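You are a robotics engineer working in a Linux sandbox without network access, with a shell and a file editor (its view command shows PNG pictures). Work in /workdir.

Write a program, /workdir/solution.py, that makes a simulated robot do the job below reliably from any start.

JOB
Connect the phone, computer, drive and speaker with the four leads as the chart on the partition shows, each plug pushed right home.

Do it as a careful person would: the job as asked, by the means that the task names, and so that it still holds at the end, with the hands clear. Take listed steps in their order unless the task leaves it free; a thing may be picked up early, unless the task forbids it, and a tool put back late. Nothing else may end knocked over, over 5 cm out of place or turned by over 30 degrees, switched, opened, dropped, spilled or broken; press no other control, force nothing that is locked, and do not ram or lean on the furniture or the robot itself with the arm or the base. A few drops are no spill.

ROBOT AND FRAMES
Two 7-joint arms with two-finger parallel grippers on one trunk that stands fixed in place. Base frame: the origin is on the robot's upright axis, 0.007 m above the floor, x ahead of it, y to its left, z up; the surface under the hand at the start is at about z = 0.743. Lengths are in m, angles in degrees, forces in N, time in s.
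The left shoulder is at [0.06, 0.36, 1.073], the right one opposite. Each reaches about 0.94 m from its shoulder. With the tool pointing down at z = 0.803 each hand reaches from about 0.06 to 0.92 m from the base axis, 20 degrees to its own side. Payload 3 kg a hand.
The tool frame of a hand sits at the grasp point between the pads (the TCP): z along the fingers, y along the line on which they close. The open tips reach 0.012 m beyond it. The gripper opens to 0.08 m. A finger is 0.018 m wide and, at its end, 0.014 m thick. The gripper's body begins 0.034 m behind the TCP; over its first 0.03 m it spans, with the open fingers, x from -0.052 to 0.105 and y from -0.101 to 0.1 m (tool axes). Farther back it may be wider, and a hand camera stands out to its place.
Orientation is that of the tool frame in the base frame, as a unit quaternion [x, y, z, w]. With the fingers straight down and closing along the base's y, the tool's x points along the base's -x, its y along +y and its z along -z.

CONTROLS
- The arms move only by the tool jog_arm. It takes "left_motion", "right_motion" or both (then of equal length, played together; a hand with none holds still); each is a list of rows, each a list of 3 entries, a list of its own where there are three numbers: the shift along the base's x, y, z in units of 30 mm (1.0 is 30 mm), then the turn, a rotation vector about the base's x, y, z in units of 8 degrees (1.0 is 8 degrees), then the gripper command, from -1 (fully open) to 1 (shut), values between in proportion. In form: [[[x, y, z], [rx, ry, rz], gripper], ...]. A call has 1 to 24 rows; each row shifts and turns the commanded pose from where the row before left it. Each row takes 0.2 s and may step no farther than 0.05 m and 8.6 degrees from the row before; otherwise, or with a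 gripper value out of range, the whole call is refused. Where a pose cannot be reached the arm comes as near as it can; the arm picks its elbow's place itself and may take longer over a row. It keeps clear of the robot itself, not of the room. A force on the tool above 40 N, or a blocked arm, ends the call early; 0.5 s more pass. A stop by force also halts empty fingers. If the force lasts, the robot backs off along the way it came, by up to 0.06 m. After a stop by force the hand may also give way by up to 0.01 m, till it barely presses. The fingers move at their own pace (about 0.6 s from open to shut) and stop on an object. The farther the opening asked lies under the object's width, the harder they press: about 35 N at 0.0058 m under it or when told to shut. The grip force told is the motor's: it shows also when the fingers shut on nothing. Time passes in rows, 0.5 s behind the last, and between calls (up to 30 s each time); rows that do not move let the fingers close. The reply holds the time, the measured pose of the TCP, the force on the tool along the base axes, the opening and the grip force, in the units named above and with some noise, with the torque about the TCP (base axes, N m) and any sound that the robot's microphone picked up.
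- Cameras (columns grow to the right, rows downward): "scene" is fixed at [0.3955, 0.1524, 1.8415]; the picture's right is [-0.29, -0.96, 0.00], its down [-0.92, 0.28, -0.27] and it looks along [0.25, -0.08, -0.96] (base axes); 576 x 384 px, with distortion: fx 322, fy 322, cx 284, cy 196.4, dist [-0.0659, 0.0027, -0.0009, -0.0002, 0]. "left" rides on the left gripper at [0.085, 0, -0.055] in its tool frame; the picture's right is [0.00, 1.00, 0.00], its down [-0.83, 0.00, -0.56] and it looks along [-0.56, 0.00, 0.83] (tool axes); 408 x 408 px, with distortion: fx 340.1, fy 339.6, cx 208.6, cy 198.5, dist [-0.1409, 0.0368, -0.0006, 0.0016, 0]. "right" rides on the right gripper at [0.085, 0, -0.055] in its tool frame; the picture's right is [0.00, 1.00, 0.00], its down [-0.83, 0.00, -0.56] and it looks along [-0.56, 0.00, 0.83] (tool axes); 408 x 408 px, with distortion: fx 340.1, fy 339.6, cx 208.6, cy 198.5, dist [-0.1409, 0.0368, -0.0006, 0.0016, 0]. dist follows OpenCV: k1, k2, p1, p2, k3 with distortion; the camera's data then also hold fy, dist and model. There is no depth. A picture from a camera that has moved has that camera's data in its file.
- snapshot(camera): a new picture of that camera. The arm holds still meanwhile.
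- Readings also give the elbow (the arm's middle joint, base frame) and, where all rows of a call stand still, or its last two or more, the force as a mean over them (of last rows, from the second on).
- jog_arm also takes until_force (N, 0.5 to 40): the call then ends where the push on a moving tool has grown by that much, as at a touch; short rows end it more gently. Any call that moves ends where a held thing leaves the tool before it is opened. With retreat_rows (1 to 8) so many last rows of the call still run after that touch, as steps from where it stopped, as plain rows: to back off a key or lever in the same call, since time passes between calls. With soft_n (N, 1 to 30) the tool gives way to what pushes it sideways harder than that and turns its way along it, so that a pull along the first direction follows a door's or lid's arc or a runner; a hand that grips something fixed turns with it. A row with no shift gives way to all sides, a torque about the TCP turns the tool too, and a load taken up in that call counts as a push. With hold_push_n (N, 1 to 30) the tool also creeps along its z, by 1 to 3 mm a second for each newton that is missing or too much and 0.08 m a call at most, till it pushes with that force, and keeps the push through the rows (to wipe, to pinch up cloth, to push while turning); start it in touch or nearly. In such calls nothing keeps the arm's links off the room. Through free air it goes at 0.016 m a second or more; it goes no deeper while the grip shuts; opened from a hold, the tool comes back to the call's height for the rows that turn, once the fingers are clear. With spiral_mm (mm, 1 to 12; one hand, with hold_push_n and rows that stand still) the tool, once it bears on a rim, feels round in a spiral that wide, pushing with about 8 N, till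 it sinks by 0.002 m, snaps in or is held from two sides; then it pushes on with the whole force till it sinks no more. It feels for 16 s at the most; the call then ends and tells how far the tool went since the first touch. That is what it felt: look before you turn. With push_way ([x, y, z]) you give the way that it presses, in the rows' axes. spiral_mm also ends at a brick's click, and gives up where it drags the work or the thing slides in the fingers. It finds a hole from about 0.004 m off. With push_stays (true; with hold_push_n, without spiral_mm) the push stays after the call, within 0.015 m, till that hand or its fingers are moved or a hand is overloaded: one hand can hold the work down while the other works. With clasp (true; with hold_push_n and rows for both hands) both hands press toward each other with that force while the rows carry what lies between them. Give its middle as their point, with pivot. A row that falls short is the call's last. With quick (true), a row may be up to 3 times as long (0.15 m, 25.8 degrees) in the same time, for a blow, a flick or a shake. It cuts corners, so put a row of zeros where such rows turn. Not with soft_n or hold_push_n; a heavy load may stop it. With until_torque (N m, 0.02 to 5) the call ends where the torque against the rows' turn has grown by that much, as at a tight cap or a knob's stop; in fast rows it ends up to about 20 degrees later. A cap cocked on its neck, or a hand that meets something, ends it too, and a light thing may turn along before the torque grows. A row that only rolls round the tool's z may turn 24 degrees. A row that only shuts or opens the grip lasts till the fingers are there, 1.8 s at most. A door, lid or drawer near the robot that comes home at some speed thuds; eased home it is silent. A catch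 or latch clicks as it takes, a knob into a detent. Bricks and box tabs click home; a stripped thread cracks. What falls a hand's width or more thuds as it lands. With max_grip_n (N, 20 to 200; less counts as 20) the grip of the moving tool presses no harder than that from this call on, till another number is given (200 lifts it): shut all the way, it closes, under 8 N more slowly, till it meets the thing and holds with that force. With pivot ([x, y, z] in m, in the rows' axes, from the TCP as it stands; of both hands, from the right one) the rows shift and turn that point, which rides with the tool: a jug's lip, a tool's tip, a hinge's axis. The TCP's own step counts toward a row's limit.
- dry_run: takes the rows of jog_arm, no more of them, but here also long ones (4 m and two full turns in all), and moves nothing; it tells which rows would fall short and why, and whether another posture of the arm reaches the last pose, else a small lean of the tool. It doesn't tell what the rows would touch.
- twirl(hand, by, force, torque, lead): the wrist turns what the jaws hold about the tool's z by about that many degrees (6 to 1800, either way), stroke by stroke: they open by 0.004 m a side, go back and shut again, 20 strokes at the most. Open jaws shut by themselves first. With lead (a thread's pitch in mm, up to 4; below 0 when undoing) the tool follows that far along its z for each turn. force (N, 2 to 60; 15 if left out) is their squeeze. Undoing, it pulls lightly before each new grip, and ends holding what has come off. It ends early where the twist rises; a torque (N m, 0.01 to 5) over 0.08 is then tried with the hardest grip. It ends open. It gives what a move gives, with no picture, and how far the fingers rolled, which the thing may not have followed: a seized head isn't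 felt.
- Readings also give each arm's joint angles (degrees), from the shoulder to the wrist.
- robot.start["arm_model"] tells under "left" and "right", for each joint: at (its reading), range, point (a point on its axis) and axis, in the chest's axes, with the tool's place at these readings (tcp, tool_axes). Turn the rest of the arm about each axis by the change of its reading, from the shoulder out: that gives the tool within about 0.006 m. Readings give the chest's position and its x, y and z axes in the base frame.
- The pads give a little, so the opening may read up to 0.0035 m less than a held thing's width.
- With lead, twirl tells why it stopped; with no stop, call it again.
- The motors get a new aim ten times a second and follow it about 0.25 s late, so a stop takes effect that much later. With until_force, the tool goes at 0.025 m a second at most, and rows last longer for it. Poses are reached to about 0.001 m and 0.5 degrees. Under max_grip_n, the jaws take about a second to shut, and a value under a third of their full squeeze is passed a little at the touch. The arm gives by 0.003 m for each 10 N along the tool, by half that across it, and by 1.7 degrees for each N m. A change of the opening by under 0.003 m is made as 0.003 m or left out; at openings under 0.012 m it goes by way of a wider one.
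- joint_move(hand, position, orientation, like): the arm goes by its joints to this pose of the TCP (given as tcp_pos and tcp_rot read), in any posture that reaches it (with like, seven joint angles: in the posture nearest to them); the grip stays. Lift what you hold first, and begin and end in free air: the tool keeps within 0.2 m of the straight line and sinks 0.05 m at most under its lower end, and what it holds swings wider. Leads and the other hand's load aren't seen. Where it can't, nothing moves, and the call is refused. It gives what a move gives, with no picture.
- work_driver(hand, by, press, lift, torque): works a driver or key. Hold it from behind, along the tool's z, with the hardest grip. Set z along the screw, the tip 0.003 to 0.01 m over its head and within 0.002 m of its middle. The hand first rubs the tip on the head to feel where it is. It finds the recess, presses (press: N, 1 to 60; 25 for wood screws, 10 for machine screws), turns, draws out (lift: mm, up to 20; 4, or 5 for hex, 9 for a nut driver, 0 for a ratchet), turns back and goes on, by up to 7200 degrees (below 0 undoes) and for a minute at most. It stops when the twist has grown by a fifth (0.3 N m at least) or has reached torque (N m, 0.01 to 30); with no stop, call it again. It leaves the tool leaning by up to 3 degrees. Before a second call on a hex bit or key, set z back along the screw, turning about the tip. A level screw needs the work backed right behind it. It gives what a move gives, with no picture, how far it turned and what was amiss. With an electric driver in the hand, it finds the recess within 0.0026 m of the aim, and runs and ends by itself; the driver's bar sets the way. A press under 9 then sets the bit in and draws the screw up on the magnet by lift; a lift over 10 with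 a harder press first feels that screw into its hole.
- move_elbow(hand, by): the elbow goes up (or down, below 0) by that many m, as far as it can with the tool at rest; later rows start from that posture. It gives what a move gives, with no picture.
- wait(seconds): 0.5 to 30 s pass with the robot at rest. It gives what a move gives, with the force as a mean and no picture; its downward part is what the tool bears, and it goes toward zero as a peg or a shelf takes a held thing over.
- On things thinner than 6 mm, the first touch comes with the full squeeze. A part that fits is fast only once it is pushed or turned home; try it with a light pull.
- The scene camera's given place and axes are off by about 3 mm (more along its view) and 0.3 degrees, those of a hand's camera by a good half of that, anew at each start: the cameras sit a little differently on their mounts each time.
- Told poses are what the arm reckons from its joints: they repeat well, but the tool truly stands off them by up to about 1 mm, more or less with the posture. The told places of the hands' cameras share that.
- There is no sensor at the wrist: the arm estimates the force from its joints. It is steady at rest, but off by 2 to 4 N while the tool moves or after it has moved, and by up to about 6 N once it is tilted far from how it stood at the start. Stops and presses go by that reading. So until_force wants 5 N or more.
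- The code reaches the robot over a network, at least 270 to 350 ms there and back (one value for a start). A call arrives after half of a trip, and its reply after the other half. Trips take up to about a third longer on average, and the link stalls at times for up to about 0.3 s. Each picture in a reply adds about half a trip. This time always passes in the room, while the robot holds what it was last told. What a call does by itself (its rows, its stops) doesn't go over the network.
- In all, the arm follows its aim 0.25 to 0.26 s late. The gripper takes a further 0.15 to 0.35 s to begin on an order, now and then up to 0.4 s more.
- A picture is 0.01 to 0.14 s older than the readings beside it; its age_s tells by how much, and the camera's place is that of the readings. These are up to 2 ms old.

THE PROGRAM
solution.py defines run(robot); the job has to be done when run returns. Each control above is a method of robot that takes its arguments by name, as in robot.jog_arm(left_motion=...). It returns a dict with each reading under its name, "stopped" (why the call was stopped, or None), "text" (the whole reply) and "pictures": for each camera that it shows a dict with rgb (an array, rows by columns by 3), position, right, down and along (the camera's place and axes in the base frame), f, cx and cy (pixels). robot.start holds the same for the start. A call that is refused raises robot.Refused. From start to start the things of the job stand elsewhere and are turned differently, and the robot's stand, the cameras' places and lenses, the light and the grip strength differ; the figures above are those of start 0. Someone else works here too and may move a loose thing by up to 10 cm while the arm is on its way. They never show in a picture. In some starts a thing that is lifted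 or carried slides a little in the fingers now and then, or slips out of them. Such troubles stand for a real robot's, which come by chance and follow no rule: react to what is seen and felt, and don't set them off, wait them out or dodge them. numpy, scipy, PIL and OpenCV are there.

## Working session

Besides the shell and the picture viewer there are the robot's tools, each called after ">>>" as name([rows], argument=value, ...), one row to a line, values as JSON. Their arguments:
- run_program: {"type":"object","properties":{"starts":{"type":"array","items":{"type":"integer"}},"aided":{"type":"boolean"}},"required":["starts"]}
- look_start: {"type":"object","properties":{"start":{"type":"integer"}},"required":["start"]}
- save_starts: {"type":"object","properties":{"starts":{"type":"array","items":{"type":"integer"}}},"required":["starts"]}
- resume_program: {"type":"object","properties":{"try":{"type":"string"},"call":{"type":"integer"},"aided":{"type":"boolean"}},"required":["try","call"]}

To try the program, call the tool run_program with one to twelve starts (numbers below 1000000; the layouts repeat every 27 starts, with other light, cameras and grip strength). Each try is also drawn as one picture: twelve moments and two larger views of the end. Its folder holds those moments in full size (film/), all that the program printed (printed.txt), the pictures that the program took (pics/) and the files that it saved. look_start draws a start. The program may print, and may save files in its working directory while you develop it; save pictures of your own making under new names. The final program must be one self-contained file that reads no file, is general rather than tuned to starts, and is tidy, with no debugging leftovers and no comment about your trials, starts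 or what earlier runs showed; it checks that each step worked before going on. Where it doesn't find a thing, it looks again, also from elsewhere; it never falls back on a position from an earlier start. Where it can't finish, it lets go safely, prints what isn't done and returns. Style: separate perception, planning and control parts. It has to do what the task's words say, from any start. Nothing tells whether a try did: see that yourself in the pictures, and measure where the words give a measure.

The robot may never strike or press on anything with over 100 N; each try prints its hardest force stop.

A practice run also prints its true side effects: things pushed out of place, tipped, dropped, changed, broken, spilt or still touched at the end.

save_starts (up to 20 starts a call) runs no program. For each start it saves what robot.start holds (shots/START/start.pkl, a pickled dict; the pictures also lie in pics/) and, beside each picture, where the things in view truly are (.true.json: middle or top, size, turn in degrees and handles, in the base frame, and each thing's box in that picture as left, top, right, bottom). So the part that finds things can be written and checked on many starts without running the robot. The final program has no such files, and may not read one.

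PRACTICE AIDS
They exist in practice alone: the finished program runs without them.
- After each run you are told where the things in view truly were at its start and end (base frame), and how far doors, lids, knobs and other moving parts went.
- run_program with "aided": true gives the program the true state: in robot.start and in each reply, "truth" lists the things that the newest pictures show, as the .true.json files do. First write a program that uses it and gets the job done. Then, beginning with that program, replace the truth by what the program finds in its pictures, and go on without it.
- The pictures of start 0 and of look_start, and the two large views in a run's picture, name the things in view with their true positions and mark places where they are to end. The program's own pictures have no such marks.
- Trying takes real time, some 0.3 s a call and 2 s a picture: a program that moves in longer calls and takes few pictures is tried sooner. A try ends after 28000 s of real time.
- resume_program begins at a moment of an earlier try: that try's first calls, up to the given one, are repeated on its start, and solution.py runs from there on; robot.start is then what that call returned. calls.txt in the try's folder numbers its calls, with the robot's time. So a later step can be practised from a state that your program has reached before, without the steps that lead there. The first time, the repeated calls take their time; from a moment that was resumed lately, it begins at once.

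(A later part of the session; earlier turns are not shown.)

```bash
cd /workdir && cat src/b_camera.py
```

```text
# ======================================================================================
# Perception
# ======================================================================================


class View:
    """A picture of a hand camera, with the camera's place in a given frame."""

    def __init__(self, picture, frame=Frame(), mount=(0, 0, 0), opening=FULL_OPENING):
        self.picture, self.mount, self.opening = picture, mount, opening
        self.rgb = np.asarray(picture["rgb"], np.float32)
        self.grey = self.rgb.mean(2)
        left, _, right = np.linalg.svd([picture["right"], picture["down"], picture["along"]])
        self.axes = left @ right @ frame.axes
        self.tool_axes = self.axes.T @ CAMERA_AXES
        self.tcp = frame.from_base(picture["position"]) - self.tool_axes @ CAMERA_PLACE
        self.place = self.from_tool(CAMERA_PLACE + mount)

    def in_frame(self, frame):
        return View(self.picture, frame, self.mount, self.opening)

    def from_tool(self, points):
        return self.tcp + np.asarray(points) @ self.tool_axes.T

    def project(self, points):
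        """Pixels of points; what is out of view lands outside the picture."""
        p = self.picture
        k1, k2, p1, p2, k3 = p.get("dist", [0] * 5)
        local = (np.asarray(points) - self.place) @ self.axes.T
        depth = np.maximum(local[..., 2], 0.01)
        x, y = local[..., 0] / depth, local[..., 1] / depth
        r2 = np.minimum(x * x + y * y, 1.2)
        gain = 1 + r2 * (k1 + r2 * (k2 + r2 * k3)) + 2 * p1 * y + 2 * p2 * x
        return np.stack([(x * gain + p2 * r2) * p["f"] + p["cx"],
                         (y * gain + p1 * r2) * p.get("fy", p["f"]) + p["cy"]], -1)

    def rays(self, pixels):
        p = self.picture
        matrix = np.array([[p["f"], 0, p["cx"]], [0, p.get("fy", p["f"]), p["cy"]], [0, 0, 1.0]])
        flat = cv2.undistortPoints(np.asarray(pixels, float).reshape(-1, 1, 2), matrix,
                                   np.asarray(p.get("dist", [0] * 5), float))[:, 0]
        rays = np.c_[flat, np.ones(len(flat))] @ self.axes
        return rays / norm(rays)[:, None]

    def at_height(self, pixels, z):
        rays = self.rays(pixels)
        return self.place + rays * ((z - self.place[2]) / np.minimum(rays[:, 2], -0.05))[:, None]

    def sample(self, image, points):
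        """The image's values at a grid of points, 0 where they are out of view."""
        pixels = self.project(points).astype(np.float32)
        return cv2.remap(np.asarray(image, np.float32), pixels[..., 0], pixels[..., 1], cv2.INTER_LINEAR)

    def covered_by(self, solids):
        """The pixels that convex solids, each given by its corners, cover."""
        mask = np.zeros(self.grey.shape, np.uint8)
        for corners in solids:
            cv2.fillConvexPoly(mask, cv2.convexHull(np.round(self.project(corners)).astype(np.int32)), 1)
        return mask > 0

    @cached_property
    def fingers(self):
        half = self.opening / 2 + 0.0012
        solids = []
        for side in (-1, 1):
            pad = product((-0.0095, 0.0095), side * (half + np.array([0, 0.014])), (-0.008, 0.0095))
            shank = [(x, side * (half + y), z) for x in (-0.011, 0.011)
                     for y, z in ((0.005, -0.006), (0.015, -0.004), (0.012, -0.035), (0.030, -0.035))]
            solids += [self.from_tool(list(pad)), self.from_tool(shank)]
        return self.covered_by(solids)

    @cached_property
    def colours(self):
        """Hue, chroma and saturation of each pixel, with the desk taken for white."""
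        rgb = cv2.GaussianBlur(self.rgb, (0, 0), 0.7)
        near = rgb[:2 * len(rgb) // 3].reshape(-1, 3)
        rgb = rgb / np.median(near[near.sum(1) >= np.median(near.sum(1))], 0)
        a, b = rgb[..., 0] - (rgb[..., 1] + rgb[..., 2]) / 2, (rgb[..., 1] - rgb[..., 2]) * 0.866
        chroma = np.hypot(a, b)
        return np.degrees(np.arctan2(b, a)), chroma, chroma / np.maximum(rgb.max(2), 0.08)

    def strength(self, colour):
        """How strongly each pixel shows that colour."""
        hue, chroma, _ = self.colours
        return chroma * (np.abs(wrap(hue - HUES[colour])) < 30)

    @cached_property
    def shares(self):
        """For each lead's colour, how much of each pixel it fills."""
        hue, chroma, saturation = self.colours
        near = np.ones((5, 5), np.uint8)
        shares = {}
        for colour, own_hue in HUES.items():
            strength = self.strength(colour)
            purity = (strength > 0) * saturation / (0.45 if colour == "green" else 0.62)
            core = (np.abs(wrap(hue - own_hue)) < 22) & (purity > 0.55) & (chroma > 0.05)
            share = np.maximum(strength / (cv2.dilate(strength, near) + 1e-6), 2.5 * purity - 1.3)
            shares[colour] = np.clip(share, 0, 1) * cv2.dilate(core.astype(np.uint8), near)
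        return shares

    def shown(self, colour, behind=()):
        """The pixels at which neither the fingers, another lead nor those solids could hide that colour."""
        others = sum(share for other, share in self.shares.items() if other != colour) > 0.4
        return ~(ndimage.binary_dilation(others) | self.fingers | self.covered_by(behind))


def plane_grid(origin, across, down, columns, rows):
    return (np.asarray(origin, float) + np.multiply.outer(rows, down)[:, None]
            + np.multiply.outer(columns, across)[None])


# ---- the cameras' mounts -------------------------------------------------------------

def find_mount(picture, opening):
    """How far a hand camera sits off its told place, by the edges of the dark finger pads."""
    view = View(picture)
    image = np.log(cv2.GaussianBlur(view.grey, (0, 0), 1.0) + 60)
    steps = np.linspace(0, 1, 12)[:, None]
    back_edge = [0.0088, 0.0092, -0.0019] + steps * [0, 0, 0.010]
    top_edge = [0.0060, 0.0086, -0.0049] + steps * [-0.012, 0, 0]
    edges = np.r_[back_edge, top_edge] + [0, opening / 2, 0]
    light, dark = (np.r_[points, points * [1, -1, 1]] for points in (edges + [0, 6e-4, 0], edges - [0, 6e-4, 0]))

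    def contrast(offsets):
        values = [ndimage.map_coordinates(image.T, np.moveaxis(view.project(view.from_tool(
            points - offsets[:, None])), -1, 0), order=1, mode="nearest") for points in (light, dark)]
        return (values[0] - values[1]).mean(1)

    grid = np.array(list(product(np.arange(-0.006, 0.0061, 0.0006), repeat=3)))
    start = grid[np.argmax(contrast(grid))]
    return minimize(lambda offset: -contrast(offset[None])[0], start, method="Nelder-Mead",
                    options={"initial_simplex": start + np.r_[np.zeros((1, 3)), 4e-4 * np.eye(3)],
                             "xatol": 2e-5}).x


# ---- the sockets ---------------------------------------------------------------------

def socket_pattern(kind, across, up, blur):
    """A socket's light bezel as seen from the front, at offsets from its middle."""
    bezel = np.maximum(np.abs(across) - BEZEL[0], np.abs(up) - BEZEL[1])
    if kind.round:
        hole = np.hypot(across, up) - kind.hole[0]
    else:
        hole = np.maximum(np.abs(across) - kind.hole[0], np.abs(up) - kind.hole[1])
    return (0.5 + 0.5 * np.tanh(np.minimum(hole, -bezel) / blur)).astype(np.float32)


def socket_sightings(view, height):
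    """(score, kind, ray) of all that looks like a socket facing the robot at about that height."""
    ys = view.place[1] + np.arange(-0.35, 0.35, 0.001)
    zs = height + np.arange(-0.035, 0.035, 0.001)
    across, up = np.meshgrid(np.arange(-14, 15) * 0.001, np.arange(-10, 11) * 0.001)
    found = []
    for x in view.place[0] + np.arange(0.08, 0.55, 0.015):
        grid = plane_grid((x, 0, 0), (0, 1, 0), (0, 0, 1), ys, zs)
        front = view.sample(view.grey + 1, grid)
        seen = ndimage.minimum_filter(front, across.shape)[10:-10, 14:-14] > 0
        for kind in (LAN, USB, JACK):
            score = seen * cv2.matchTemplate(front, socket_pattern(kind, across, up, 0.0011), cv2.TM_CCOEFF_NORMED)
            for row, column in np.argwhere((score > 0.5) & (score == ndimage.maximum_filter(score, 9))):
                ray = grid[row + 10, column + 14] - view.place
                found.append((score[row, column], kind, ray / norm(ray)))
    kept = []
    for score, kind, ray in sorted(found, key=lambda sighting: -sighting[0]):
        if len(kept) < 40 and all(kind is not other[1] or norm(ray - other[2]) > 0.012 for other in kept):
            kept.append((score, kind, ray))
    return kept


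def row_through(places, rays, ys, start):
    """The desk frame whose sockets lie nearest to the rays along which they were seen."""
    sockets = np.c_[np.zeros(len(ys)), ys, np.full(len(ys), SOCKET_HEIGHT)]

    def misses(x):
        return np.cross(Frame(x[:3], x[3]).to_base(sockets) - places, rays).ravel()

    x = least_squares(misses, np.r_[start.origin, start.yaw], loss="soft_l1", f_scale=0.0005,
                      x_scale=[1, 1, 1, 100], gtol=None).x
    return Frame(tuple(x[:3]), x[3])


def find_row(views, desk_height):
    """The desk frame from views in the base frame, or None if too few sockets agree on it."""
    sightings = [(view.place, *s) for view in views for s in socket_sightings(view, desk_height + SOCKET_HEIGHT)]
    pairs = [(place, score, ray, socket.y) for place, score, kind, ray in sightings
             for socket in SOCKETS if socket.kind is kind]
    if not pairs:
        return None
    places, scores, rays, ys = map(np.array, zip(*pairs))
    best = (0, None, None)
    for z, yaw in product(desk_height + np.arange(-0.02, 0.021, 0.004), range(-20, 21)):
        points = places + rays * ((z + SOCKET_HEIGHT - places[:, 2]) / rays[:, 2])[:, None]
        origins = points[:, :2] - np.outer(ys, direction(yaw + 90))
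        apart = norm(origins[:, None] - origins[None])
        votes = np.exp(-0.5 * (apart / 0.003) ** 2) @ (scores - 0.45)
        winner = np.argmax(votes)
        if votes[winner] > best[0]:
            best = (votes[winner], Frame((*origins[winner], z), yaw), apart[winner] < 0.007)
    _, frame, agree = best
    if len(set(ys[agree])) < 6:
        return None
    return row_through(places[agree], rays[agree], ys[agree], frame)


def locate_socket(view, socket, reach, hidden):
    """A socket's place on the row's front, within reach of where it is expected, and how well it matches."""
    step, slack = 0.0003, int(reach / 0.0003)
    light_case = socket.name.startswith("network")
    half = np.round((np.array(BEZEL) + (-0.0008 if light_case else 0.0012)) / step).astype(int)
    expected = np.array([0, socket.y, SOCKET_HEIGHT])
    grid = plane_grid(expected, (0, step, 0), (0, 0, step), *(np.arange(-n - slack, n + slack + 1) for n in half))
    seen = (view.sample(~hidden, grid) > 0.99).astype(np.float32)
    front = view.sample(view.grey / 100, grid) * seen
    pattern = socket_pattern(socket.kind, *np.meshgrid(*(np.arange(-n, n + 1) * step for n in half)), 0.0006)

    def total(image, weights):
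        return cv2.matchTemplate(image, weights, cv2.TM_CCORR)

    ones = np.ones_like(pattern)
    count = np.maximum(total(seen, ones), 1)
    sum_front, sum_pattern = total(front, ones), total(seen, pattern)
    spread = ((total(front ** 2, ones) - sum_front ** 2 / count)
              * (total(seen, pattern ** 2) - sum_pattern ** 2 / count))
    score = (total(front, pattern) - sum_front * sum_pattern / count) / np.sqrt(np.maximum(spread, 1.0))
    score[count < 0.2 * pattern.size] = 0
    row, column = np.unravel_index(np.argmax(score), score.shape)
    if min(row, column) == 0 or max(row, column) == 2 * slack:
        return expected, 0.0

    def summit(before, peak, after):
        return 0.5 * (before - after) / (before - 2 * peak + after - 1e-9)

    offset = [0, column - slack + summit(*score[row, column - 1:column + 2]),
              row - slack + summit(*score[row - 1:row + 2, column])]
    return expected + step * np.array(offset), float(score[row, column])


def refine_row(views, frame):
    """The desk frame, made exact with close views of the sockets."""
    for reach in (0.007, 0.003):
        places, rays, ys = [], [], []
        for view in (view.in_frame(frame) for view in views):
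            hidden = view.fingers
            for socket in SOCKETS:
                outline = plane_grid((0, socket.y, SOCKET_HEIGHT), (0, BEZEL[0], 0), (0, 0, BEZEL[1]), (-1, 1), (-1, 1))
                if view.sample(~hidden, outline).min() < 1:
                    continue
                point, score = locate_socket(view, socket, reach, hidden)
                if score > 0.6:
                    places.append(frame.to_base(view.place))
                    rays.append(frame.axes @ (point - view.place) / norm(point - view.place))
                    ys.append(socket.y)
        if len(set(ys)) < 6:
            return None
        frame = row_through(np.array(places), np.array(rays), np.array(ys), frame)
    return frame


# ---- the chart -----------------------------------------------------------------------

def read_chart(view):
    """For each lead's colour, the two sockets that the chart joins with it; None if it can't be read."""
    grid = plane_grid((CHART_X, 0, 0), (0, -1, 0), (0, 0, -1), np.arange(-0.45, 0.45, 0.001), np.arange(-0.27, -0.02, 0.001))
    hue, chroma, saturation = view.colours
    clear = ~view.fingers
    strokes, tops = {}, []
    for colour, own_hue in HUES.items():
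        ink = (np.abs(wrap(hue - own_hue)) < 25) & (saturation > 0.2) & (chroma > 0.1) & clear
        ink = ndimage.binary_closing(view.sample(ink, grid) > 0.4, np.ones((9, 1)))
        labels, _ = ndimage.label(ndimage.binary_opening(ndimage.binary_dilation(ink, np.ones((1, 3))), np.ones((22, 1))))
        upright = [(rows, columns) for rows, columns in ndimage.find_objects(labels) if columns.stop - columns.start < 16]
        upright.sort(key=lambda stroke: stroke[0].start - stroke[0].stop)
        if len(upright) < 2:
            return None
        strokes[colour] = sorted((columns.start + columns.stop - 1) / 2 for _, columns in upright[:2])
        tops += [rows.start for rows, _ in upright[:2]]
    top, ends = int(np.median(tops)), np.concatenate(list(strokes.values()))
    band = view.sample(view.grey, grid)[max(top - 5, 0):top + 4]
    profile = ndimage.uniform_filter(band, (4, 6)).min(0)
    darkness = 1 - profile / np.maximum(ndimage.grey_closing(profile, 21), 1)
    marks, _ = find_peaks(darkness, distance=14)
    marks = marks[(marks > ends.min() - 33) & (marks < ends.max() + 20)]
    marks = np.sort(marks[np.argsort(-darkness[marks])[:len(SOCKETS)]])
    if len(marks) < len(SOCKETS):
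        return None
    wiring = {}
    for colour, columns in strokes.items():
        misses = np.abs(marks[None] - np.array(columns)[:, None])
        wiring[colour] = [SOCKETS[index] for index in misses.argmin(1)]
        if misses.min(1).max() > 5 or wiring[colour][0].kind is not wiring[colour][1].kind:
            return None
    return wiring if len({socket for pair in wiring.values() for socket in pair}) == 2 * len(wiring) else None
```

```bash
cd /workdir && cat src/c_leads.py
```

```text
# ---- the plugs and leads -------------------------------------------------------------

def find_cartridges(views):
    """Boxes round the ink cartridges and their holder, found by the magenta one; none if it isn't seen."""
    for view in views:
        hue, chroma, saturation = view.colours
        labels, count = ndimage.label(ndimage.binary_closing(
            (np.abs(wrap(hue + 45)) < 25) & (saturation > 0.35) & (chroma > 0.08), np.ones((7, 7))))
        sizes = np.bincount(labels.ravel())[1:]
        if count and sizes.max() > 100:
            points = view.at_height(np.argwhere(labels == 1 + sizes.argmax())[:, ::-1], 0.042)
            x, y, _ = np.percentile(points, (2, 98), axis=0).mean(0)
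            return np.array([[x - 0.024, x + 0.038, y - 0.048, y + 0.086, 0.065],
                             [x - 0.030, x + 0.044, y - 0.059, y + 0.095, 0.020]])
    return np.zeros((0, 5))


def plug_solids(kind):
    """Corners of a plug's body, its boot and the start of its cable, and of the space where that goes on."""
    ring = direction(np.arange(0, 360, 30))

    def solid(*sections):
        return np.concatenate([np.c_[np.full(len(section), x), section] for x, section in sections])

    if kind.round:
        body = solid((BODY / 2, ring * kind.width / 2), (-BODY / 2, ring * kind.width / 2))
    else:
        half = np.array([BODY, kind.width, kind.height]) / 2 - 0.0007 * (1 - np.eye(3))
        body = (np.array(list(product((-1, 1), repeat=3)))[:, None] * half).reshape(-1, 3)
    end, cable = -BODY / 2 - BOOT, ring * kind.cable / 2
    return (body, solid((-BODY / 2, ring * kind.boot), (end, 1.2 * cable)), solid((end, cable), (end - 0.005, cable)),
            solid((end - 0.010, ring * 0.005), (end - 0.030, ring * 0.020)))


def outline_distance(view, plug, solids, pixels):
    """How many pixels these lie outside the plug's outline."""
    distance = np.inf
    for solid in solids:
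        corners = view.project(plug.points(solid))
        hull = corners[cv2.convexHull(corners.astype(np.float32), returnPoints=False)[:, 0]]
        outward = (np.roll(hull, -1, 0) - hull)[:, ::-1] * [1, -1]
        outward /= norm(outward)[:, None] + 1e-9
        distance = np.minimum(distance, (pixels @ outward.T - (hull * outward).sum(1)).max(1))
    return distance


def fit_plug(views, plug, spread, behind=()):
    """The plug moved so that its outline fits the views, and the overlap reached (0 to 1).

    spread tells how far it may be off along and about its own axes, in the order of a pose.
    """
    *solids, tail = plug_solids(plug.kind)
    spread = np.asarray(spread, float)
    free = np.flatnonzero(spread)

    def posed(x):
        change = np.zeros(6)
        change[free] = x[1:] * spread[free]
        angles = angles_of(axes_of(plug.pose[3:]) @ axes_of(change[3:]))
        return replace(plug, pose=np.r_[plug.points(change[:3]), angles])

    def cover(x):
        moved_plug = posed(x)
        distance = np.concatenate([outline_distance(v, moved_plug, solids, p) for v, p in zip(views, pixels)])
        return 0.5 - 0.5 * np.tanh((distance - 0.3 - 0.3 * x[0]) / blur)

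    shown = [view.shown(plug.colour, behind) for view in views]
    x = np.zeros(len(free) + 1)
    for blur in (2.5, 1.3):
        pixels, seen, area = [], [], 0
        for view, mask in zip(views, shown):
            inside = view.covered_by([posed(x).points(solid) for solid in solids])
            margin = 3 + 0.004 * view.picture["f"] / norm(plug.pose[:3] - view.place)
            near = cv2.distanceTransform((~inside).astype(np.uint8), cv2.DIST_L2, 3) < margin
            near &= mask & ~view.covered_by([posed(x).points(tail)])
            pixels.append(np.argwhere(near)[:, ::-1].astype(float))
            seen.append(view.shares[plug.colour][near])
            area += cv2.contourArea(cv2.convexHull(view.project(posed(x).points(solids[0])).astype(np.float32)))
        seen = np.concatenate(seen)
        if seen.sum() <= 0.3 * area:
            return plug, 0.0
        x = least_squares(lambda x: np.r_[cover(x) - seen, x], x, method="lm", xtol=1e-3, ftol=1e-4).x
    model = cover(x)
    return posed(x), float(np.minimum(model, seen).sum() / max(np.maximum(model, seen).sum(), 0.9 * area))


def find_plugs(view, colour, kind, around=None, behind=()):
    """(overlap, plug) for all that looks like a plug of that colour on the desk, or around a given place."""
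    if around is None:
        xs, ys, z = np.arange(DESK[0], 0.005, 0.002), np.arange(DESK[2], DESK[3], 0.002), kind.height / 2
    else:
        xs, ys, z = around[0] + np.arange(-0.03, 0.03, 0.002), around[1] + np.arange(-0.03, 0.03, 0.002), around[2]
    grid = plane_grid((0, 0, z), (1, 0, 0), (0, 1, 0), xs, ys)
    share = view.shares[colour] * view.shown(colour, behind)
    thickness = ndimage.gaussian_filter(view.sample(share, grid), 2.5)
    peaks = np.argwhere((thickness == ndimage.maximum_filter(thickness, 11)) & (thickness > 0.4))
    side = kind.width / 2 + 0.007
    marks = np.array([(x, y * kind.width, 1) for x in np.linspace(-0.011, 0.011, 5) for y in (-0.35, 0, 0.35)]
                     + [(x, 0, 1.5) for x in (-0.018, -0.022, -0.026)] + [(x, 0, -1.5) for x in (0.019, 0.023, 0.027)]
                     + [(x, y, -0.7) for x in np.linspace(-0.011, 0.011, 5) for y in (-side, side)])
    poses = np.array([(x, y, 0, yaw, 0, 0) for x in np.arange(-4, 5) * 0.002 for y in np.arange(-4, 5) * 0.002
                      for yaw in range(-180, 180, 10)])
    offsets = poses[:, None, :3] + (marks * [1, 1, 0]) @ axes_of(poses[:, 3:]).transpose(0, 2, 1)
    found = []
    for row, column in sorted(peaks, key=lambda peak: -thickness[tuple(peak)])[:4]:
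        best = np.argmax(view.sample(share, grid[row, column] + offsets) @ marks[:, 2])
        plug = Plug(colour, kind, moved(poses[best], grid[row, column]))
        plug, overlap = fit_plug([view], plug, (0.006, 0.006, 0, 25, 0, 0), behind)
        if overlap > 0.6:
            found.append((overlap, plug))
    return found


def trace_lead(views, plugs, behind):
    """The line of the cable between two plugs, and what share of it can be seen."""
    colour, step = plugs[0].colour, 0.002
    grid = plane_grid((0, 0, 0.002), (0, 1, 0), (1, 0, 0), np.arange(DESK[2], DESK[3], step), np.arange(DESK[0], 0, step))
    for plug in plugs:
        sag = np.clip(norm(grid[..., :2] - plug.pose[:2]) / 0.16, 0, 1)
        grid[..., 2] = np.maximum(grid[..., 2], plug.pose[2] * (0.5 + 0.5 * np.cos(np.pi * sag)))
    own, others = np.zeros((2, *grid.shape[:2]))
    for view in views:
        hidden = view.fingers | view.covered_by(behind)
        own = np.maximum(own, view.sample(view.strength(colour) * ~hidden, grid))
        others = np.maximum(others, view.sample((view.colours[1] > 0.08) | hidden, grid))
    own = np.clip(own / (0.15 if colour == "green" else 0.30), 0, 1)
    cost = (1 / (0.02 + 0.05 * others + own ** 2)).ravel()
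    nodes = np.arange(own.size).reshape(own.shape)
    first, second = (np.concatenate([part.ravel() for part in parts]) for parts in (
        (nodes[1:], nodes[:, 1:], nodes[1:, 1:], nodes[1:, :-1]),
        (nodes[:-1], nodes[:, :-1], nodes[:-1, :-1], nodes[:-1, 1:])))
    points = grid.reshape(-1, 3)
    weights = (cost[first] + cost[second]) * norm(points[first] - points[second])
    start, end = (np.argmin(norm(points[:, :2] - plug.points([-0.03, 0, 0])[:2])) for plug in plugs)
    _, before = dijkstra(coo_matrix((weights, (first, second)), (own.size, own.size)).tocsr(), directed=False,
                         indices=end, return_predecessors=True)
    path = [start]
    while path[-1] != end:
        path.append(before[path[-1]])
    line = resample(np.vstack([plugs[0].pose[:3], points[path], plugs[1].pose[:3]]), 160)
    line[4:-4] = ndimage.gaussian_filter1d(line, 2, axis=0, mode="nearest")[4:-4]
    return resample(line, LINE_POINTS), float(np.mean(cost[path] < 15))


def seated_plug(views, colour, socket):
    """The plug that sits in that socket, or None."""
    view = min(views, key=lambda view: abs(view.place[1] - socket.y))
    expected = Plug.seated(colour, socket)
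    plug, overlap = fit_plug([view], expected, (0.004, 0.003, 0, 8, 0, 0))
    off = np.abs(plug.pose - expected.pose)
    return expected if overlap > 0.55 and np.all(off[:4] < (0.006, 0.004, 1, 12)) else None


def find_lead(views, colour, kind, seated, behind):
    """The lead of that colour, of which the seated plugs are known, or None if it isn't made out."""
    loose = []
    found = [sighting for view in views for sighting in find_plugs(view, colour, kind, behind=behind)]
    for overlap, plug in sorted(found, key=lambda sighting: -sighting[0]):
        if all(norm(plug.pose[:2] - other.pose[:2]) > 0.025 for other in seated + [p for _, p in loose]):
            loose.append((overlap, plug))
    best, best_score = None, 0.3
    for choice in combinations(loose[:4], 2 - len(seated)):
        plugs = seated + [plug for _, plug in choice]
        line, seen = trace_lead(views, plugs, behind)
        misfit = abs(norm(np.diff(line, axis=0)).sum() / LEAD_LENGTH - 1)
        score = min(overlap for overlap, _ in choice) + seen - 1 - 1.5 * misfit if choice else 1
        if score > best_score:
            best, best_score = Lead(plugs, line), score
    return best


def mark_layers(views, leads):
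    """Note in each lead which others lie on it: at a crossing, the lower one's colour fades."""
    strengths = {colour: np.max([view.sample(view.strength(colour), lead.line[None])[0] for view in views], 0)
                 for colour, lead in leads.items()}
    kept = {colour: ndimage.minimum_filter1d(own, 5) / (np.median(own) + 1e-6) for colour, own in strengths.items()}
    for first, second in combinations(leads, 2):
        for i, j in np.argwhere(crossings(leads[first].line, leads[second].line)):
            lower, upper = (first, second) if kept[first][i] < kept[second][j] else (second, first)
            leads[lower].under.add(upper)


def plug_hull(kind):
    """Corners of a solid a little larger than a plug's body and nose."""
    return np.array(list(product((-BODY / 2, BODY / 2 + 0.001), (-kind.width / 2, kind.width / 2), (-0.006, kind.height / 2)))
                    + list(product((BODY / 2 + kind.nose + 0.001,), (-kind.hole[0], kind.hole[0]), (-0.005, kind.hole[1]))))


def locate_plug(views, plug, behind):
    """The full pose of a plug found on the desk in the first view, and how well it fits them all."""
    ray = views[0].place - plug.pose[:3]
    spread = (0.004, 0.004, 0.004, 10, 0 if plug.kind.round else 10, 6)
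    best = (plug, 0.0)
    for roll, rise in product((0,) if plug.kind.round else (0, 90), (0, 0.010, 0.020, 0.030)):
        guess = replace(plug, pose=plug.pose + np.r_[ray * rise / ray[2], 0, roll, 0])
        best = max(best, fit_plug(views, guess, spread, behind), key=lambda fit: fit[1])
        if best[1] > 0.9:
            break
    return best


def locate_cable(view, colour, place, yaw):
    """The sideways shift from a place to the nearest cable of that colour that runs about along the yaw."""
    along, across = axes_of((yaw, 0, 0)).T[:2]
    offsets = np.arange(-0.02, 0.02, 0.0005)
    grid = plane_grid(np.r_[place[:2], 0.003], across, along, offsets, np.linspace(-0.005, 0.005, 7))
    peaks, _ = find_peaks(ndimage.gaussian_filter1d(view.sample(view.shares[colour], grid).mean(0), 3), height=0.35)
    return across * min(offsets[peaks], key=abs) if len(peaks) else None
```

```bash
cd /workdir && cat src/d1_rod.py src/d2_plan.py
```

```text
# ======================================================================================
# Planning
# ======================================================================================

# ---- how a lead moves ----------------------------------------------------------------

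LINKS = 16
STIFFNESS = 1.0e-3      # a cable's bending stiffness over its friction on the desk, in m^3
PLUG_DRAG = 0.10        # a plug drags like so many m of cable


def forecast(lead, link, motions, steps=10):
    """The lines in which a lead will lie once that link of it is moved by (x, y, yaw) and let go.

    The lead is taken for a springy chain that drags on the desk.  A motion's fourth entry tells
    whether the link then stays where it is, as in a socket.
    """
    nodes = resample(lead.line[:, :2], LINKS + 1)
    lengths, angles = norm(np.diff(nodes, axis=0)), np.unwrap(np.radians(heading_of(np.diff(nodes, axis=0))))
    first = np.r_[nodes[0], angles]
    bend = np.diff(np.eye(LINKS + 2)[2:], axis=0)
    spring = bend.T @ bend * STIFFNESS / lengths.mean()
    before = np.tri(LINKS + 1, LINKS, -1)
    index = np.arange(LINKS + 1)
    friction = lengths.mean() + PLUG_DRAG * (index % LINKS == 0)
    gripped, fixed = np.abs(index - link - 0.5) < 1, np.zeros(LINKS + 1, bool)
    for plug, end in zip(lead.plugs, (0, LINKS)):
        if plug.socket:
            fixed |= np.abs(index - end) < 2
            friction[np.abs(index - end) < 5] = 0.001
    lifted = np.where(np.abs(index - link - 0.5) < 4, 0.001, friction)

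    def places(state):
        links = lengths[:, None] * direction(np.degrees(state[:, 2:]))
        return state[:, None, :2] + before @ links, links

    def settle(state, anchors, held, drag, rounds):
        for done in range(rounds):
            points, links = places(state)
            slide = norm(points - anchors) + (0.001 if done else 0.02)
            weights = np.repeat(np.where(held, 3000.0, drag / slide)[..., None], 2, -1)
            pull = weights * (anchors - points)
            pull[..., 0] -= 200 * np.maximum(points[..., 0] + 0.012, 0)
            weights[..., 0] += 200 * (points[..., 0] > -0.012)
            swing = (links[..., ::-1] * [-1, 1]).transpose(0, 2, 1)[:, None] * before[:, None]
            slope = np.concatenate([np.broadcast_to(np.eye(2), (*swing.shape[:3], 2)), swing], -1)
            slope = slope.reshape(len(state), -1, LINKS + 2).transpose(0, 2, 1)
            curvature = (slope * weights.reshape(len(state), 1, -1)) @ slope.transpose(0, 2, 1) + spring
            push = slope @ pull.reshape(len(state), -1, 1) - ((state - first) @ spring)[..., None]
            change = np.linalg.solve(curvature + 0.005 * np.eye(LINKS + 2), push)[..., 0]
            state = state + change / np.maximum(np.abs(change).max(1, keepdims=True) / 0.4, 1)
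        return state

    state = np.tile(first, (len(motions), 1))
    for part in np.linspace(0, 1, steps + 1)[1:]:
        anchors = places(state)[0]
        middle = nodes[gripped].mean(0) + part * motions[:, :2]
        half = lengths[link] / 2 * direction(np.degrees(angles[link]) + part * motions[:, 2])
        anchors[:, link], anchors[:, link + 1] = middle - half, middle + half
        state = settle(state, anchors, gripped | fixed, lifted, 4)
    stays = motions[:, 3:] > 0
    state = settle(state, places(state)[0], gripped & stays | fixed, np.where(stays, lifted, friction), 8)
    spread = np.array([np.interp(np.linspace(0, LINKS, LINE_POINTS), index, unit) for unit in np.eye(LINKS + 1)])
    return np.dstack([spread.T @ places(state)[0], np.tile(lead.line[:, 2], (len(state), 1))])


# ---- where a hand fits and reaches ---------------------------------------------------

LEAN = 10               # of the hand against a plug that it is to put in
STAND_OFF = 0.028       # of a plug's nose from its socket while the camera looks at both
STRIDE = (LINE_POINTS - 1) // LINKS


def hand_outline(opening):
    """Points on the lower side of a hand, in the tool frame."""
    fingers = [(x, side * (opening / 2 + y), z) for x in (-FINGER_HALF_WIDTH, FINGER_HALF_WIDTH) for side in (-1, 1)
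               for y, z in ((FINGER_THICKNESS, TIP), (0.027, -0.035))]
    body = [(x, y, z) for x, z in ((-0.026, -0.065), (-0.019, -0.0365), (0.019, -0.0365), (0.026, -0.065))
            for y in np.linspace(-0.102, 0.102, 19 if z > -0.05 else 7)]
    extras = [(x, y, z) for x, z in ((-0.052, -0.05), (0.07, -0.036), (0.108, -0.036)) for y in (-0.025, 0, 0.025)]
    return np.array(fingers + body + extras)


def clearance(poses, opening, boxes):
    """How far the hand keeps from the boxes at each pose."""
    x, y, z = np.moveaxis(poses[:, :3, None] + tool_axes(poses[:, 3:]) @ hand_outline(opening).T, 1, 0).astype("f")
    return np.min([np.max([x0 - x, x - x1, y0 - y, y - y1, z - top], 0).min(1)
                   for x0, x1, y0, y1, top in boxes.tolist()], 0)


def finger_room(poses, opening, balls):
    """How far the fingers, and the gap between them, keep from balls given as (x, y, z, radius)."""
    x, y, z = np.moveaxis((balls[..., :3] - poses[:, None, :3]) @ tool_axes(poses[:, 3:]), -1, 0)
    outside = np.abs(y) - opening / 2 - FINGER_THICKNESS - 0.45 * np.maximum(-0.005 - z, 0)
    return (np.maximum(np.abs(x) - FINGER_HALF_WIDTH, outside) - balls[..., 3]).min(1, initial=1)


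def lead_balls(lines, kind):
    """Balls that fill a lead, from the tip of one nose to the other, for each of its lines."""
    ahead = np.arange(1, 7)[:, None] * (BODY / 2 + kind.nose - 0.004) / 6
    ends = [(lines[:, end, None], lines[:, end, None] - lines[:, inner, None]) for end, inner in ((0, 4), (-1, -5))]
    first, last = (place + ahead * way / norm(way)[..., None] for place, way in ends)
    radii = np.r_[[kind.width / 2] * 9, [kind.cable / 2] * (LINE_POINTS - 6), [kind.width / 2] * 9]
    return np.dstack([np.hstack([first[:, ::-1], lines, last]), np.tile(radii, (len(lines), 1))])


def strain(side, shoulder, poses):
    """Above 0 for poses that overstretch that arm, or turn its wrist too far."""
    along = tool_axes(poses[:, 3:])[:, :, 2]
    flange = poses[:, :3] - 0.207 * along - shoulder
    outward = flange - along * (flange * along).sum(1, keepdims=True)
    reach = norm(flange - 0.088 * outward / norm(outward)[:, None])
    twist = SIDES[side] * (poses[:, 3] - heading_of(flange))
    inward_limit = 100 if side == "left" else 125       # turned in farther, the left elbow swings to the wall
    return np.max([(reach - 0.706) / 0.1, (0.25 - reach) / 0.1, (twist - 112) / 60, (-twist - inward_limit) / 60], 0)


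def standing(tips, angles, opening):
    """Poses at which the middle of the finger tips is over these places, and their lowest corner on the desk."""
    roll, lean = np.sin(np.radians(np.abs(angles[:, 1:]))).T
    tips = np.c_[tips, (opening / 2 + FINGER_THICKNESS) * roll + FINGER_HALF_WIDTH * lean]
    return np.c_[tips - TIP * tool_axes(angles)[:, :, 2], angles]


def ramp(value, zero_at, one_at):
    return np.clip((value - zero_at) / (one_at - zero_at), 0, 1)


# ---- what to do next -----------------------------------------------------------------

@dataclass
class Grasp:
    side: str
    pose: np.ndarray
    opening: float
    risk: float


@dataclass
class Step:
    """Take a lead by one of its links, and put that plug into a socket or lay the lead down elsewhere."""
    colour: str
    link: int
    plug: Plug              # None for a hold on the cable
    grasp: Grasp
    target: np.ndarray
    socket: Socket
    cost: float
    outcome: np.ndarray


class Planner:
    """Chooses the step after which the least work is left; costs count in steps."""

    def __init__(self, leads, wiring, boxes, shoulders, history):
        self.leads, self.wiring, self.shoulders, self.history = leads, wiring, shoulders, history
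        seated = [plug.socket for lead in leads.values() for plug in lead.plugs if plug.socket]
        self.boxes = np.vstack([boxes] + [[-BODY - BOOT, 0, s.y - 0.009, s.y + 0.009, 0.034] for s in seated])
        self.balls = {colour: lead_balls(lead.line[None], wiring[colour][0].kind) for colour, lead in leads.items()}
        self.sockets = {}
        for colour, lead in leads.items():
            first, second = lead.plugs
            left, right = wiring[colour]
            swapped = first.socket is right or second.socket is left or (
                not first.socket and not second.socket and first.pose[1] < second.pose[1])
            self.sockets[colour] = (right, left) if swapped else (left, right)

    def swing(self, colour, socket, heading):
        """A plug's heading, counted so that turning it to 0 leaves the lead in an open loop."""
        outward = 90 if socket is self.wiring[colour][0] else -90
        return outward + wrap(heading - outward)

    def approach(self, socket):
        x = -BODY / 2 - socket.kind.nose - STAND_OFF - 0.003
        return np.array([x, socket.y, SOCKET_HEIGHT + 0.008, 0, 0, LEAN])

    def sides_for(self, socket):
        home = moved(self.approach(socket), (STAND_OFF + socket.kind.nose + 0.004, 0, 0))
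        strains = {side: strain(side, self.shoulders[side], home[None])[0] for side in SIDES}
        return [side for side in SIDES if strains[side] <= max(min(strains.values()), -0.05)]

    def setbacks_near(self, colour, places):
        return sum((norm(places[..., :2] - step.grasp.pose[:2]) < 0.02) * 1.0
                   for step, worked in self.history if step.colour == colour and not worked)

    def grasps(self, colour, link, yaw=None):
        """The best grasps of a lead's link, for each hand and way round; with yaw, those fit to plug it in."""
        lead, kind = self.leads[colour], self.wiring[colour][0].kind
        plug = {0: lead.plugs[0], LINKS - 1: lead.plugs[1]}.get(link)
        index = link * STRIDE + STRIDE // 2
        own = self.balls[colour][:, np.abs(np.arange(-6, LINE_POINTS + 6) - index) > 11]
        balls = np.hstack([own] + [balls for other, balls in self.balls.items() if other != colour])
        if plug is None:
            place, heading = lead.line[index], heading_of(lead.line[index + 2] - lead.line[index - 2])
            width, highest = kind.cable, 0.0027
            choices = product((0,), (-20, 0, 20, 160, 180, 200), (0, -4, 4, -7, 7), (0, -12, 12))
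        else:
            place, heading = plug.pose[:3], plug.pose[3]
            width, highest = kind.width, 0.004 if kind.round else 0.52 * kind.height
            rolls = (0, -4, 4, -7, 7, -10, 10, -12, 12, -14, 14)
            choices = (product((-0.001, -0.010, 0.009), (0, 180), rolls, (0, -15, 15)) if yaw is None
                       else product((-0.001, -0.005, 0.002), (0,), rolls, (LEAN, LEAN - 4)))
        choices = np.array(list(choices), float)
        best = {}
        for gap in (0.012, 0.006):
            poses = standing(place[:2] + choices[:, :1] * direction(heading), choices[:, 1:] + [heading, 0, 0], width + gap)
            room, clear = finger_room(poses, width + gap, balls), clearance(poses, width + gap, self.boxes)
            raised = ((width + gap) / 2 + FINGER_THICKNESS) * np.sin(np.radians(np.abs(poses[:, 4])))
            risks = (0.35 * ramp(room, 0.007, 0) + 2.5 * ramp(room, 0, -0.012) + 0.3 * ramp(clear, 0.007, 0.001)
                     + 0.3 * (raised / highest) ** 2 + 0.1 * (gap < 0.01) + 12 * np.abs(choices[:, 0] - choices[0, 0])
                     + 0.2 * np.abs(np.sin(np.radians(choices[:, 1]))) + 0.08 * (choices[:, 3] != choices[0, 3])
                     + 0.8 * self.setbacks_near(colour, place) + 1.5 * ramp(place[2], 0.008, 0.025))
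            for side, shoulder in self.shoulders.items():
                poses[:, 3] = wrist_yaw(side, shoulder, place, poses[:, 3]) if yaw is None else yaw
                strains = strain(side, shoulder, poses)
                own_risks = risks + 0.15 * ramp(strains, -0.4, 0)
                for i in np.flatnonzero((clear > 0.001) & (raised <= highest) & (strains < 0)):
                    way = (side, choices[i, 1] > 90)
                    if way not in best or own_risks[i] < best[way].risk:
                        best[way] = Grasp(side, poses[i].copy(), width + gap, own_risks[i])
        return list(best.values())

    def trouble(self, colour, socket, lines, balls):
        """The extra work before the plug at the start of these lines can go to its socket."""
        places, yaws = lines[:, 0, :2], self.swing(colour, socket, heading_of(lines[:, 0] - lines[:, 4]))
        opening = socket.kind.width + 0.008
        level, rolled = (standing(places, np.c_[yaws, roll * np.sin(np.radians(yaws)), np.full(len(yaws), LEAN)], opening)
                         for roll in (0, -8))
        clear = np.maximum(clearance(level, opening, self.boxes), clearance(rolled, opening, self.boxes))
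        strains = np.min([strain(side, self.shoulders[side], level) for side in self.sides_for(socket)], 0)
        room = 1
        for other in balls:
            room = np.minimum(room, finger_room(level, opening, other))
        total = (ramp(clear, 0.006, 0.001) + 0.6 * ramp(clear, 0.02, -0.04)
                 + ramp(strains, -0.2, 0) + 0.6 * ramp(strains, 0, 1.5)
                 + 0.7 * ramp(room, 0.004, -0.004) + 0.4 * ramp(room, 0.02, -0.015)
                 + 0.7 * self.setbacks_near(colour, places))
        return 1.4 * np.minimum(total, 0.6 + 0.4 * total)

    def hooks(self, places, socket, lines):
        """Whether the way from these places to a socket leads over those lines."""
        ways = np.stack(np.broadcast_arrays(places[..., :3], self.approach(socket)[:3]), -2)
        return crossings(ways, lines[..., ::STRIDE, :]).any((-1, -2))

    def work_left(self, moving, outcomes, plugged):
        """The work left with the moving lead in each of those lines, and that plug of it home."""
        lines = {colour: outcomes if colour == moving else lead.line[None] for colour, lead in self.leads.items()}
        balls = {**self.balls, moving: lead_balls(outcomes, self.wiring[moving][0].kind)}
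        loose = {colour: [end for end, plug in enumerate(lead.plugs) if not plug.socket and plug is not plugged]
                 for colour, lead in self.leads.items()}
        work = np.zeros(len(outcomes))
        for colour, lead in self.leads.items():
            others = [other for other in lines if other != colour]
            for end in loose[colour]:
                own = lines[colour][:, ::-1] if end else lines[colour]
                work += 1 + self.trouble(colour, self.sockets[colour][end], own, [balls[other] for other in others])
            for other in others if loose[colour] else ():
                count = crossings(lines[colour][:, ::STRIDE], lines[other][:, ::STRIDE]).sum((1, 2))
                under = count > (0 if other in lead.under else np.inf if other != moving
                                 else int(colour in self.leads[moving].under))
                work += under * (0.7 - 0.25 * len(loose[other]))
                for end in loose[colour]:
                    hooked = self.hooks(lines[colour][:, -end], self.sockets[colour][end], lines[other])
                    work += under * hooked * (0.9 - 0.35 * len(loose[other]))
        return work

    def upset(self, colour, link, motions, outcomes):
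        """The risk that moving a lead so drags others along, strains it or takes it off the desk."""
        lead = self.leads[colour]
        ways = np.stack(np.broadcast_arrays(lead.line[::2 * STRIDE], outcomes[:, ::2 * STRIDE]), -2)
        x, y = outcomes[..., 0], outcomes[..., 1]
        risk = (3 * ramp(y.max(1), max(DESK[3] - 0.07, lead.line[:, 1].max()), DESK[3] + 0.03)
                + 3 * ramp(x.min(1), DESK[0] + 0.07, DESK[0] - 0.03) + 3 * ramp(y.min(1), DESK[2] + 0.1, DESK[2]))
        for other, lying in self.leads.items():
            if other != colour and not all(plug.socket for plug in lying.plugs):
                risk += 0.3 * (other in lead.under) + 0.6 * crossings(ways, lying.line[::STRIDE]).any((2, 3)).mean(1)
        for plug, line, links in zip(lead.plugs, (lead.line, lead.line[::-1]), (link, LINKS - 1 - link)):
            if plug.socket:
                near, far = line[links * STRIDE, :2], line[(links + 1) * STRIDE, :2]
                held = (near + far) / 2 + motions[:, :2] - 0.03 * direction(heading_of(far - near) + motions[:, 2])
                slack = (links + 0.5) * LEAD_LENGTH / LINKS - 0.07 - norm(held - plug.points([-0.04, 0, 0])[:2])
                risk += ramp(slack, 0.03, 0.01) + 100 * (slack < 0.005)
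        return risk + 0.5 * norm(motions[:, :2]) + np.abs(motions[:, 2]) / 1500

    def connections(self, colour):
        lead = self.leads[colour]
        for plug, socket, link in zip(lead.plugs, self.sockets[colour], (0, LINKS - 1)):
            yaw = self.swing(colour, socket, plug.pose[3])
            grasps = [] if plug.socket else [g for g in self.grasps(colour, link, yaw) if g.side in self.sides_for(socket)]
            if grasps:
                grasp = min(grasps, key=lambda grasp: grasp.risk)
                way = Plug.seated(colour, socket).points([-0.012, 0, 0]) - plug.points([-0.012, 0, 0])
                motions = np.array([[*way[:2], -yaw, 1]])
                outcomes = forecast(lead, link, motions)
                cost = (1 + grasp.risk + self.upset(colour, link, motions, outcomes) + self.work_left(colour, outcomes, plug)
                        + 2 * sum(self.hooks(plug.pose, socket, self.leads[other].line) for other in lead.under))
                yield Step(colour, link, plug, grasp, self.approach(socket), socket, cost[0], outcomes[0])

    def shifts(self, colour):
        lead = self.leads[colour]
        motions = np.array([(*far * direction(way), yaw, 0) for far in (0.04, 0.08, 0.14, 0.21, 0.29)
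                            for way in range(0, 360, 30) for yaw in (0, -35, 35, -75, 75)])
        others = np.hstack([balls if other != colour else balls[:, :0] for other, balls in self.balls.items()])
        weariness = 0.15 * sum(step.colour == colour and not step.socket for step, _ in self.history[-6:])
        work_now = self.work_left(colour, lead.line[None], None)
        for links, plug in (([0], lead.plugs[0]), ([2, 3, 4], None), ([5, 6, 7], None), ([8, 9, 10], None),
                            ([13, 12, 11], None), ([LINKS - 1], lead.plugs[1])):
            if plug and plug.socket:
                continue
            link, grasps = min(((link, self.grasps(colour, link)) for link in links),
                               key=lambda choice: round(min((grasp.risk for grasp in choice[1]), default=99), 1))
            if not grasps:
                continue
            middle = lead.line[link * STRIDE + STRIDE // 2]
            targets, risks = [], []
            for grasp in grasps:
                tip = grasp.pose[:3] + TIP * tool_axes(grasp.pose[3:])[:, 2] - middle
                tips = middle[:2] + motions[:, :2] + norm(tip[:2]) * direction(heading_of(tip) + motions[:, 2])
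                poses = standing(tips, grasp.pose[3:] * [1, 0, 1] + motions[:, 2:3] * [1, 0, 0], grasp.opening)
                fits = ((strain(grasp.side, self.shoulders[grasp.side], poses) < 0) & (tips[:, 0] < -0.04)
                        & (tips[:, 0] > DESK[0] + 0.04) & (tips[:, 1] < DESK[3] - 0.04)
                        & (clearance(poses, grasp.opening, self.boxes) > 0.004))
                crowded = 0.5 * ramp(finger_room(poses, grasp.opening, others), 0.008, 0)
                targets.append(poses)
                risks.append(np.where(fits, grasp.risk + crowded, np.inf))
            possible = np.flatnonzero(np.isfinite(np.min(risks, 0)))
            if len(possible):
                outcomes = forecast(lead, link, motions[possible])
                work = self.work_left(colour, outcomes, None)
                costs = (1 + weariness + 0.15 * (plug is None) + np.min(risks, 0)[possible] + work
                         + self.upset(colour, link, motions[possible], outcomes) + 3 * ramp(work_now - work, 0.5, 0.1))
                best = possible[np.argmin(costs)]
                choice = np.argmin(risks, 0)[best]
                yield Step(colour, link, plug, grasps[choice], targets[choice][best], None, costs.min(),
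                           outcomes[np.argmin(costs)])

    def next_step(self):
        steps = [step for colour, lead in self.leads.items() if not all(plug.socket for plug in lead.plugs)
                 for step in (*self.connections(colour), *self.shifts(colour))]
        return min(steps, key=lambda step: step.cost, default=None)

    def carry_height(self, colour, start, end, opening):
        """The lowest height at which the TCP can go from one pose to another over the other things."""
        poses = np.linspace(start, end, 30)
        height = max(start[2], end[2]) + 0.012
        for other, balls in self.balls.items():
            if other != colour:
                near = norm(balls[0, :, None, :2] - poses[:, :2]).min(1) < 0.05
                height = max(height, balls[0, near, 2:].sum(1).max(initial=0) + TIP + 0.016)
        poses[:, 2] = height
        while clearance(poses, opening, self.boxes).min() < 0.005 and poses[0, 2] < 0.075:
            poses[:, 2] += 0.005
        return poses[0, 2]
```

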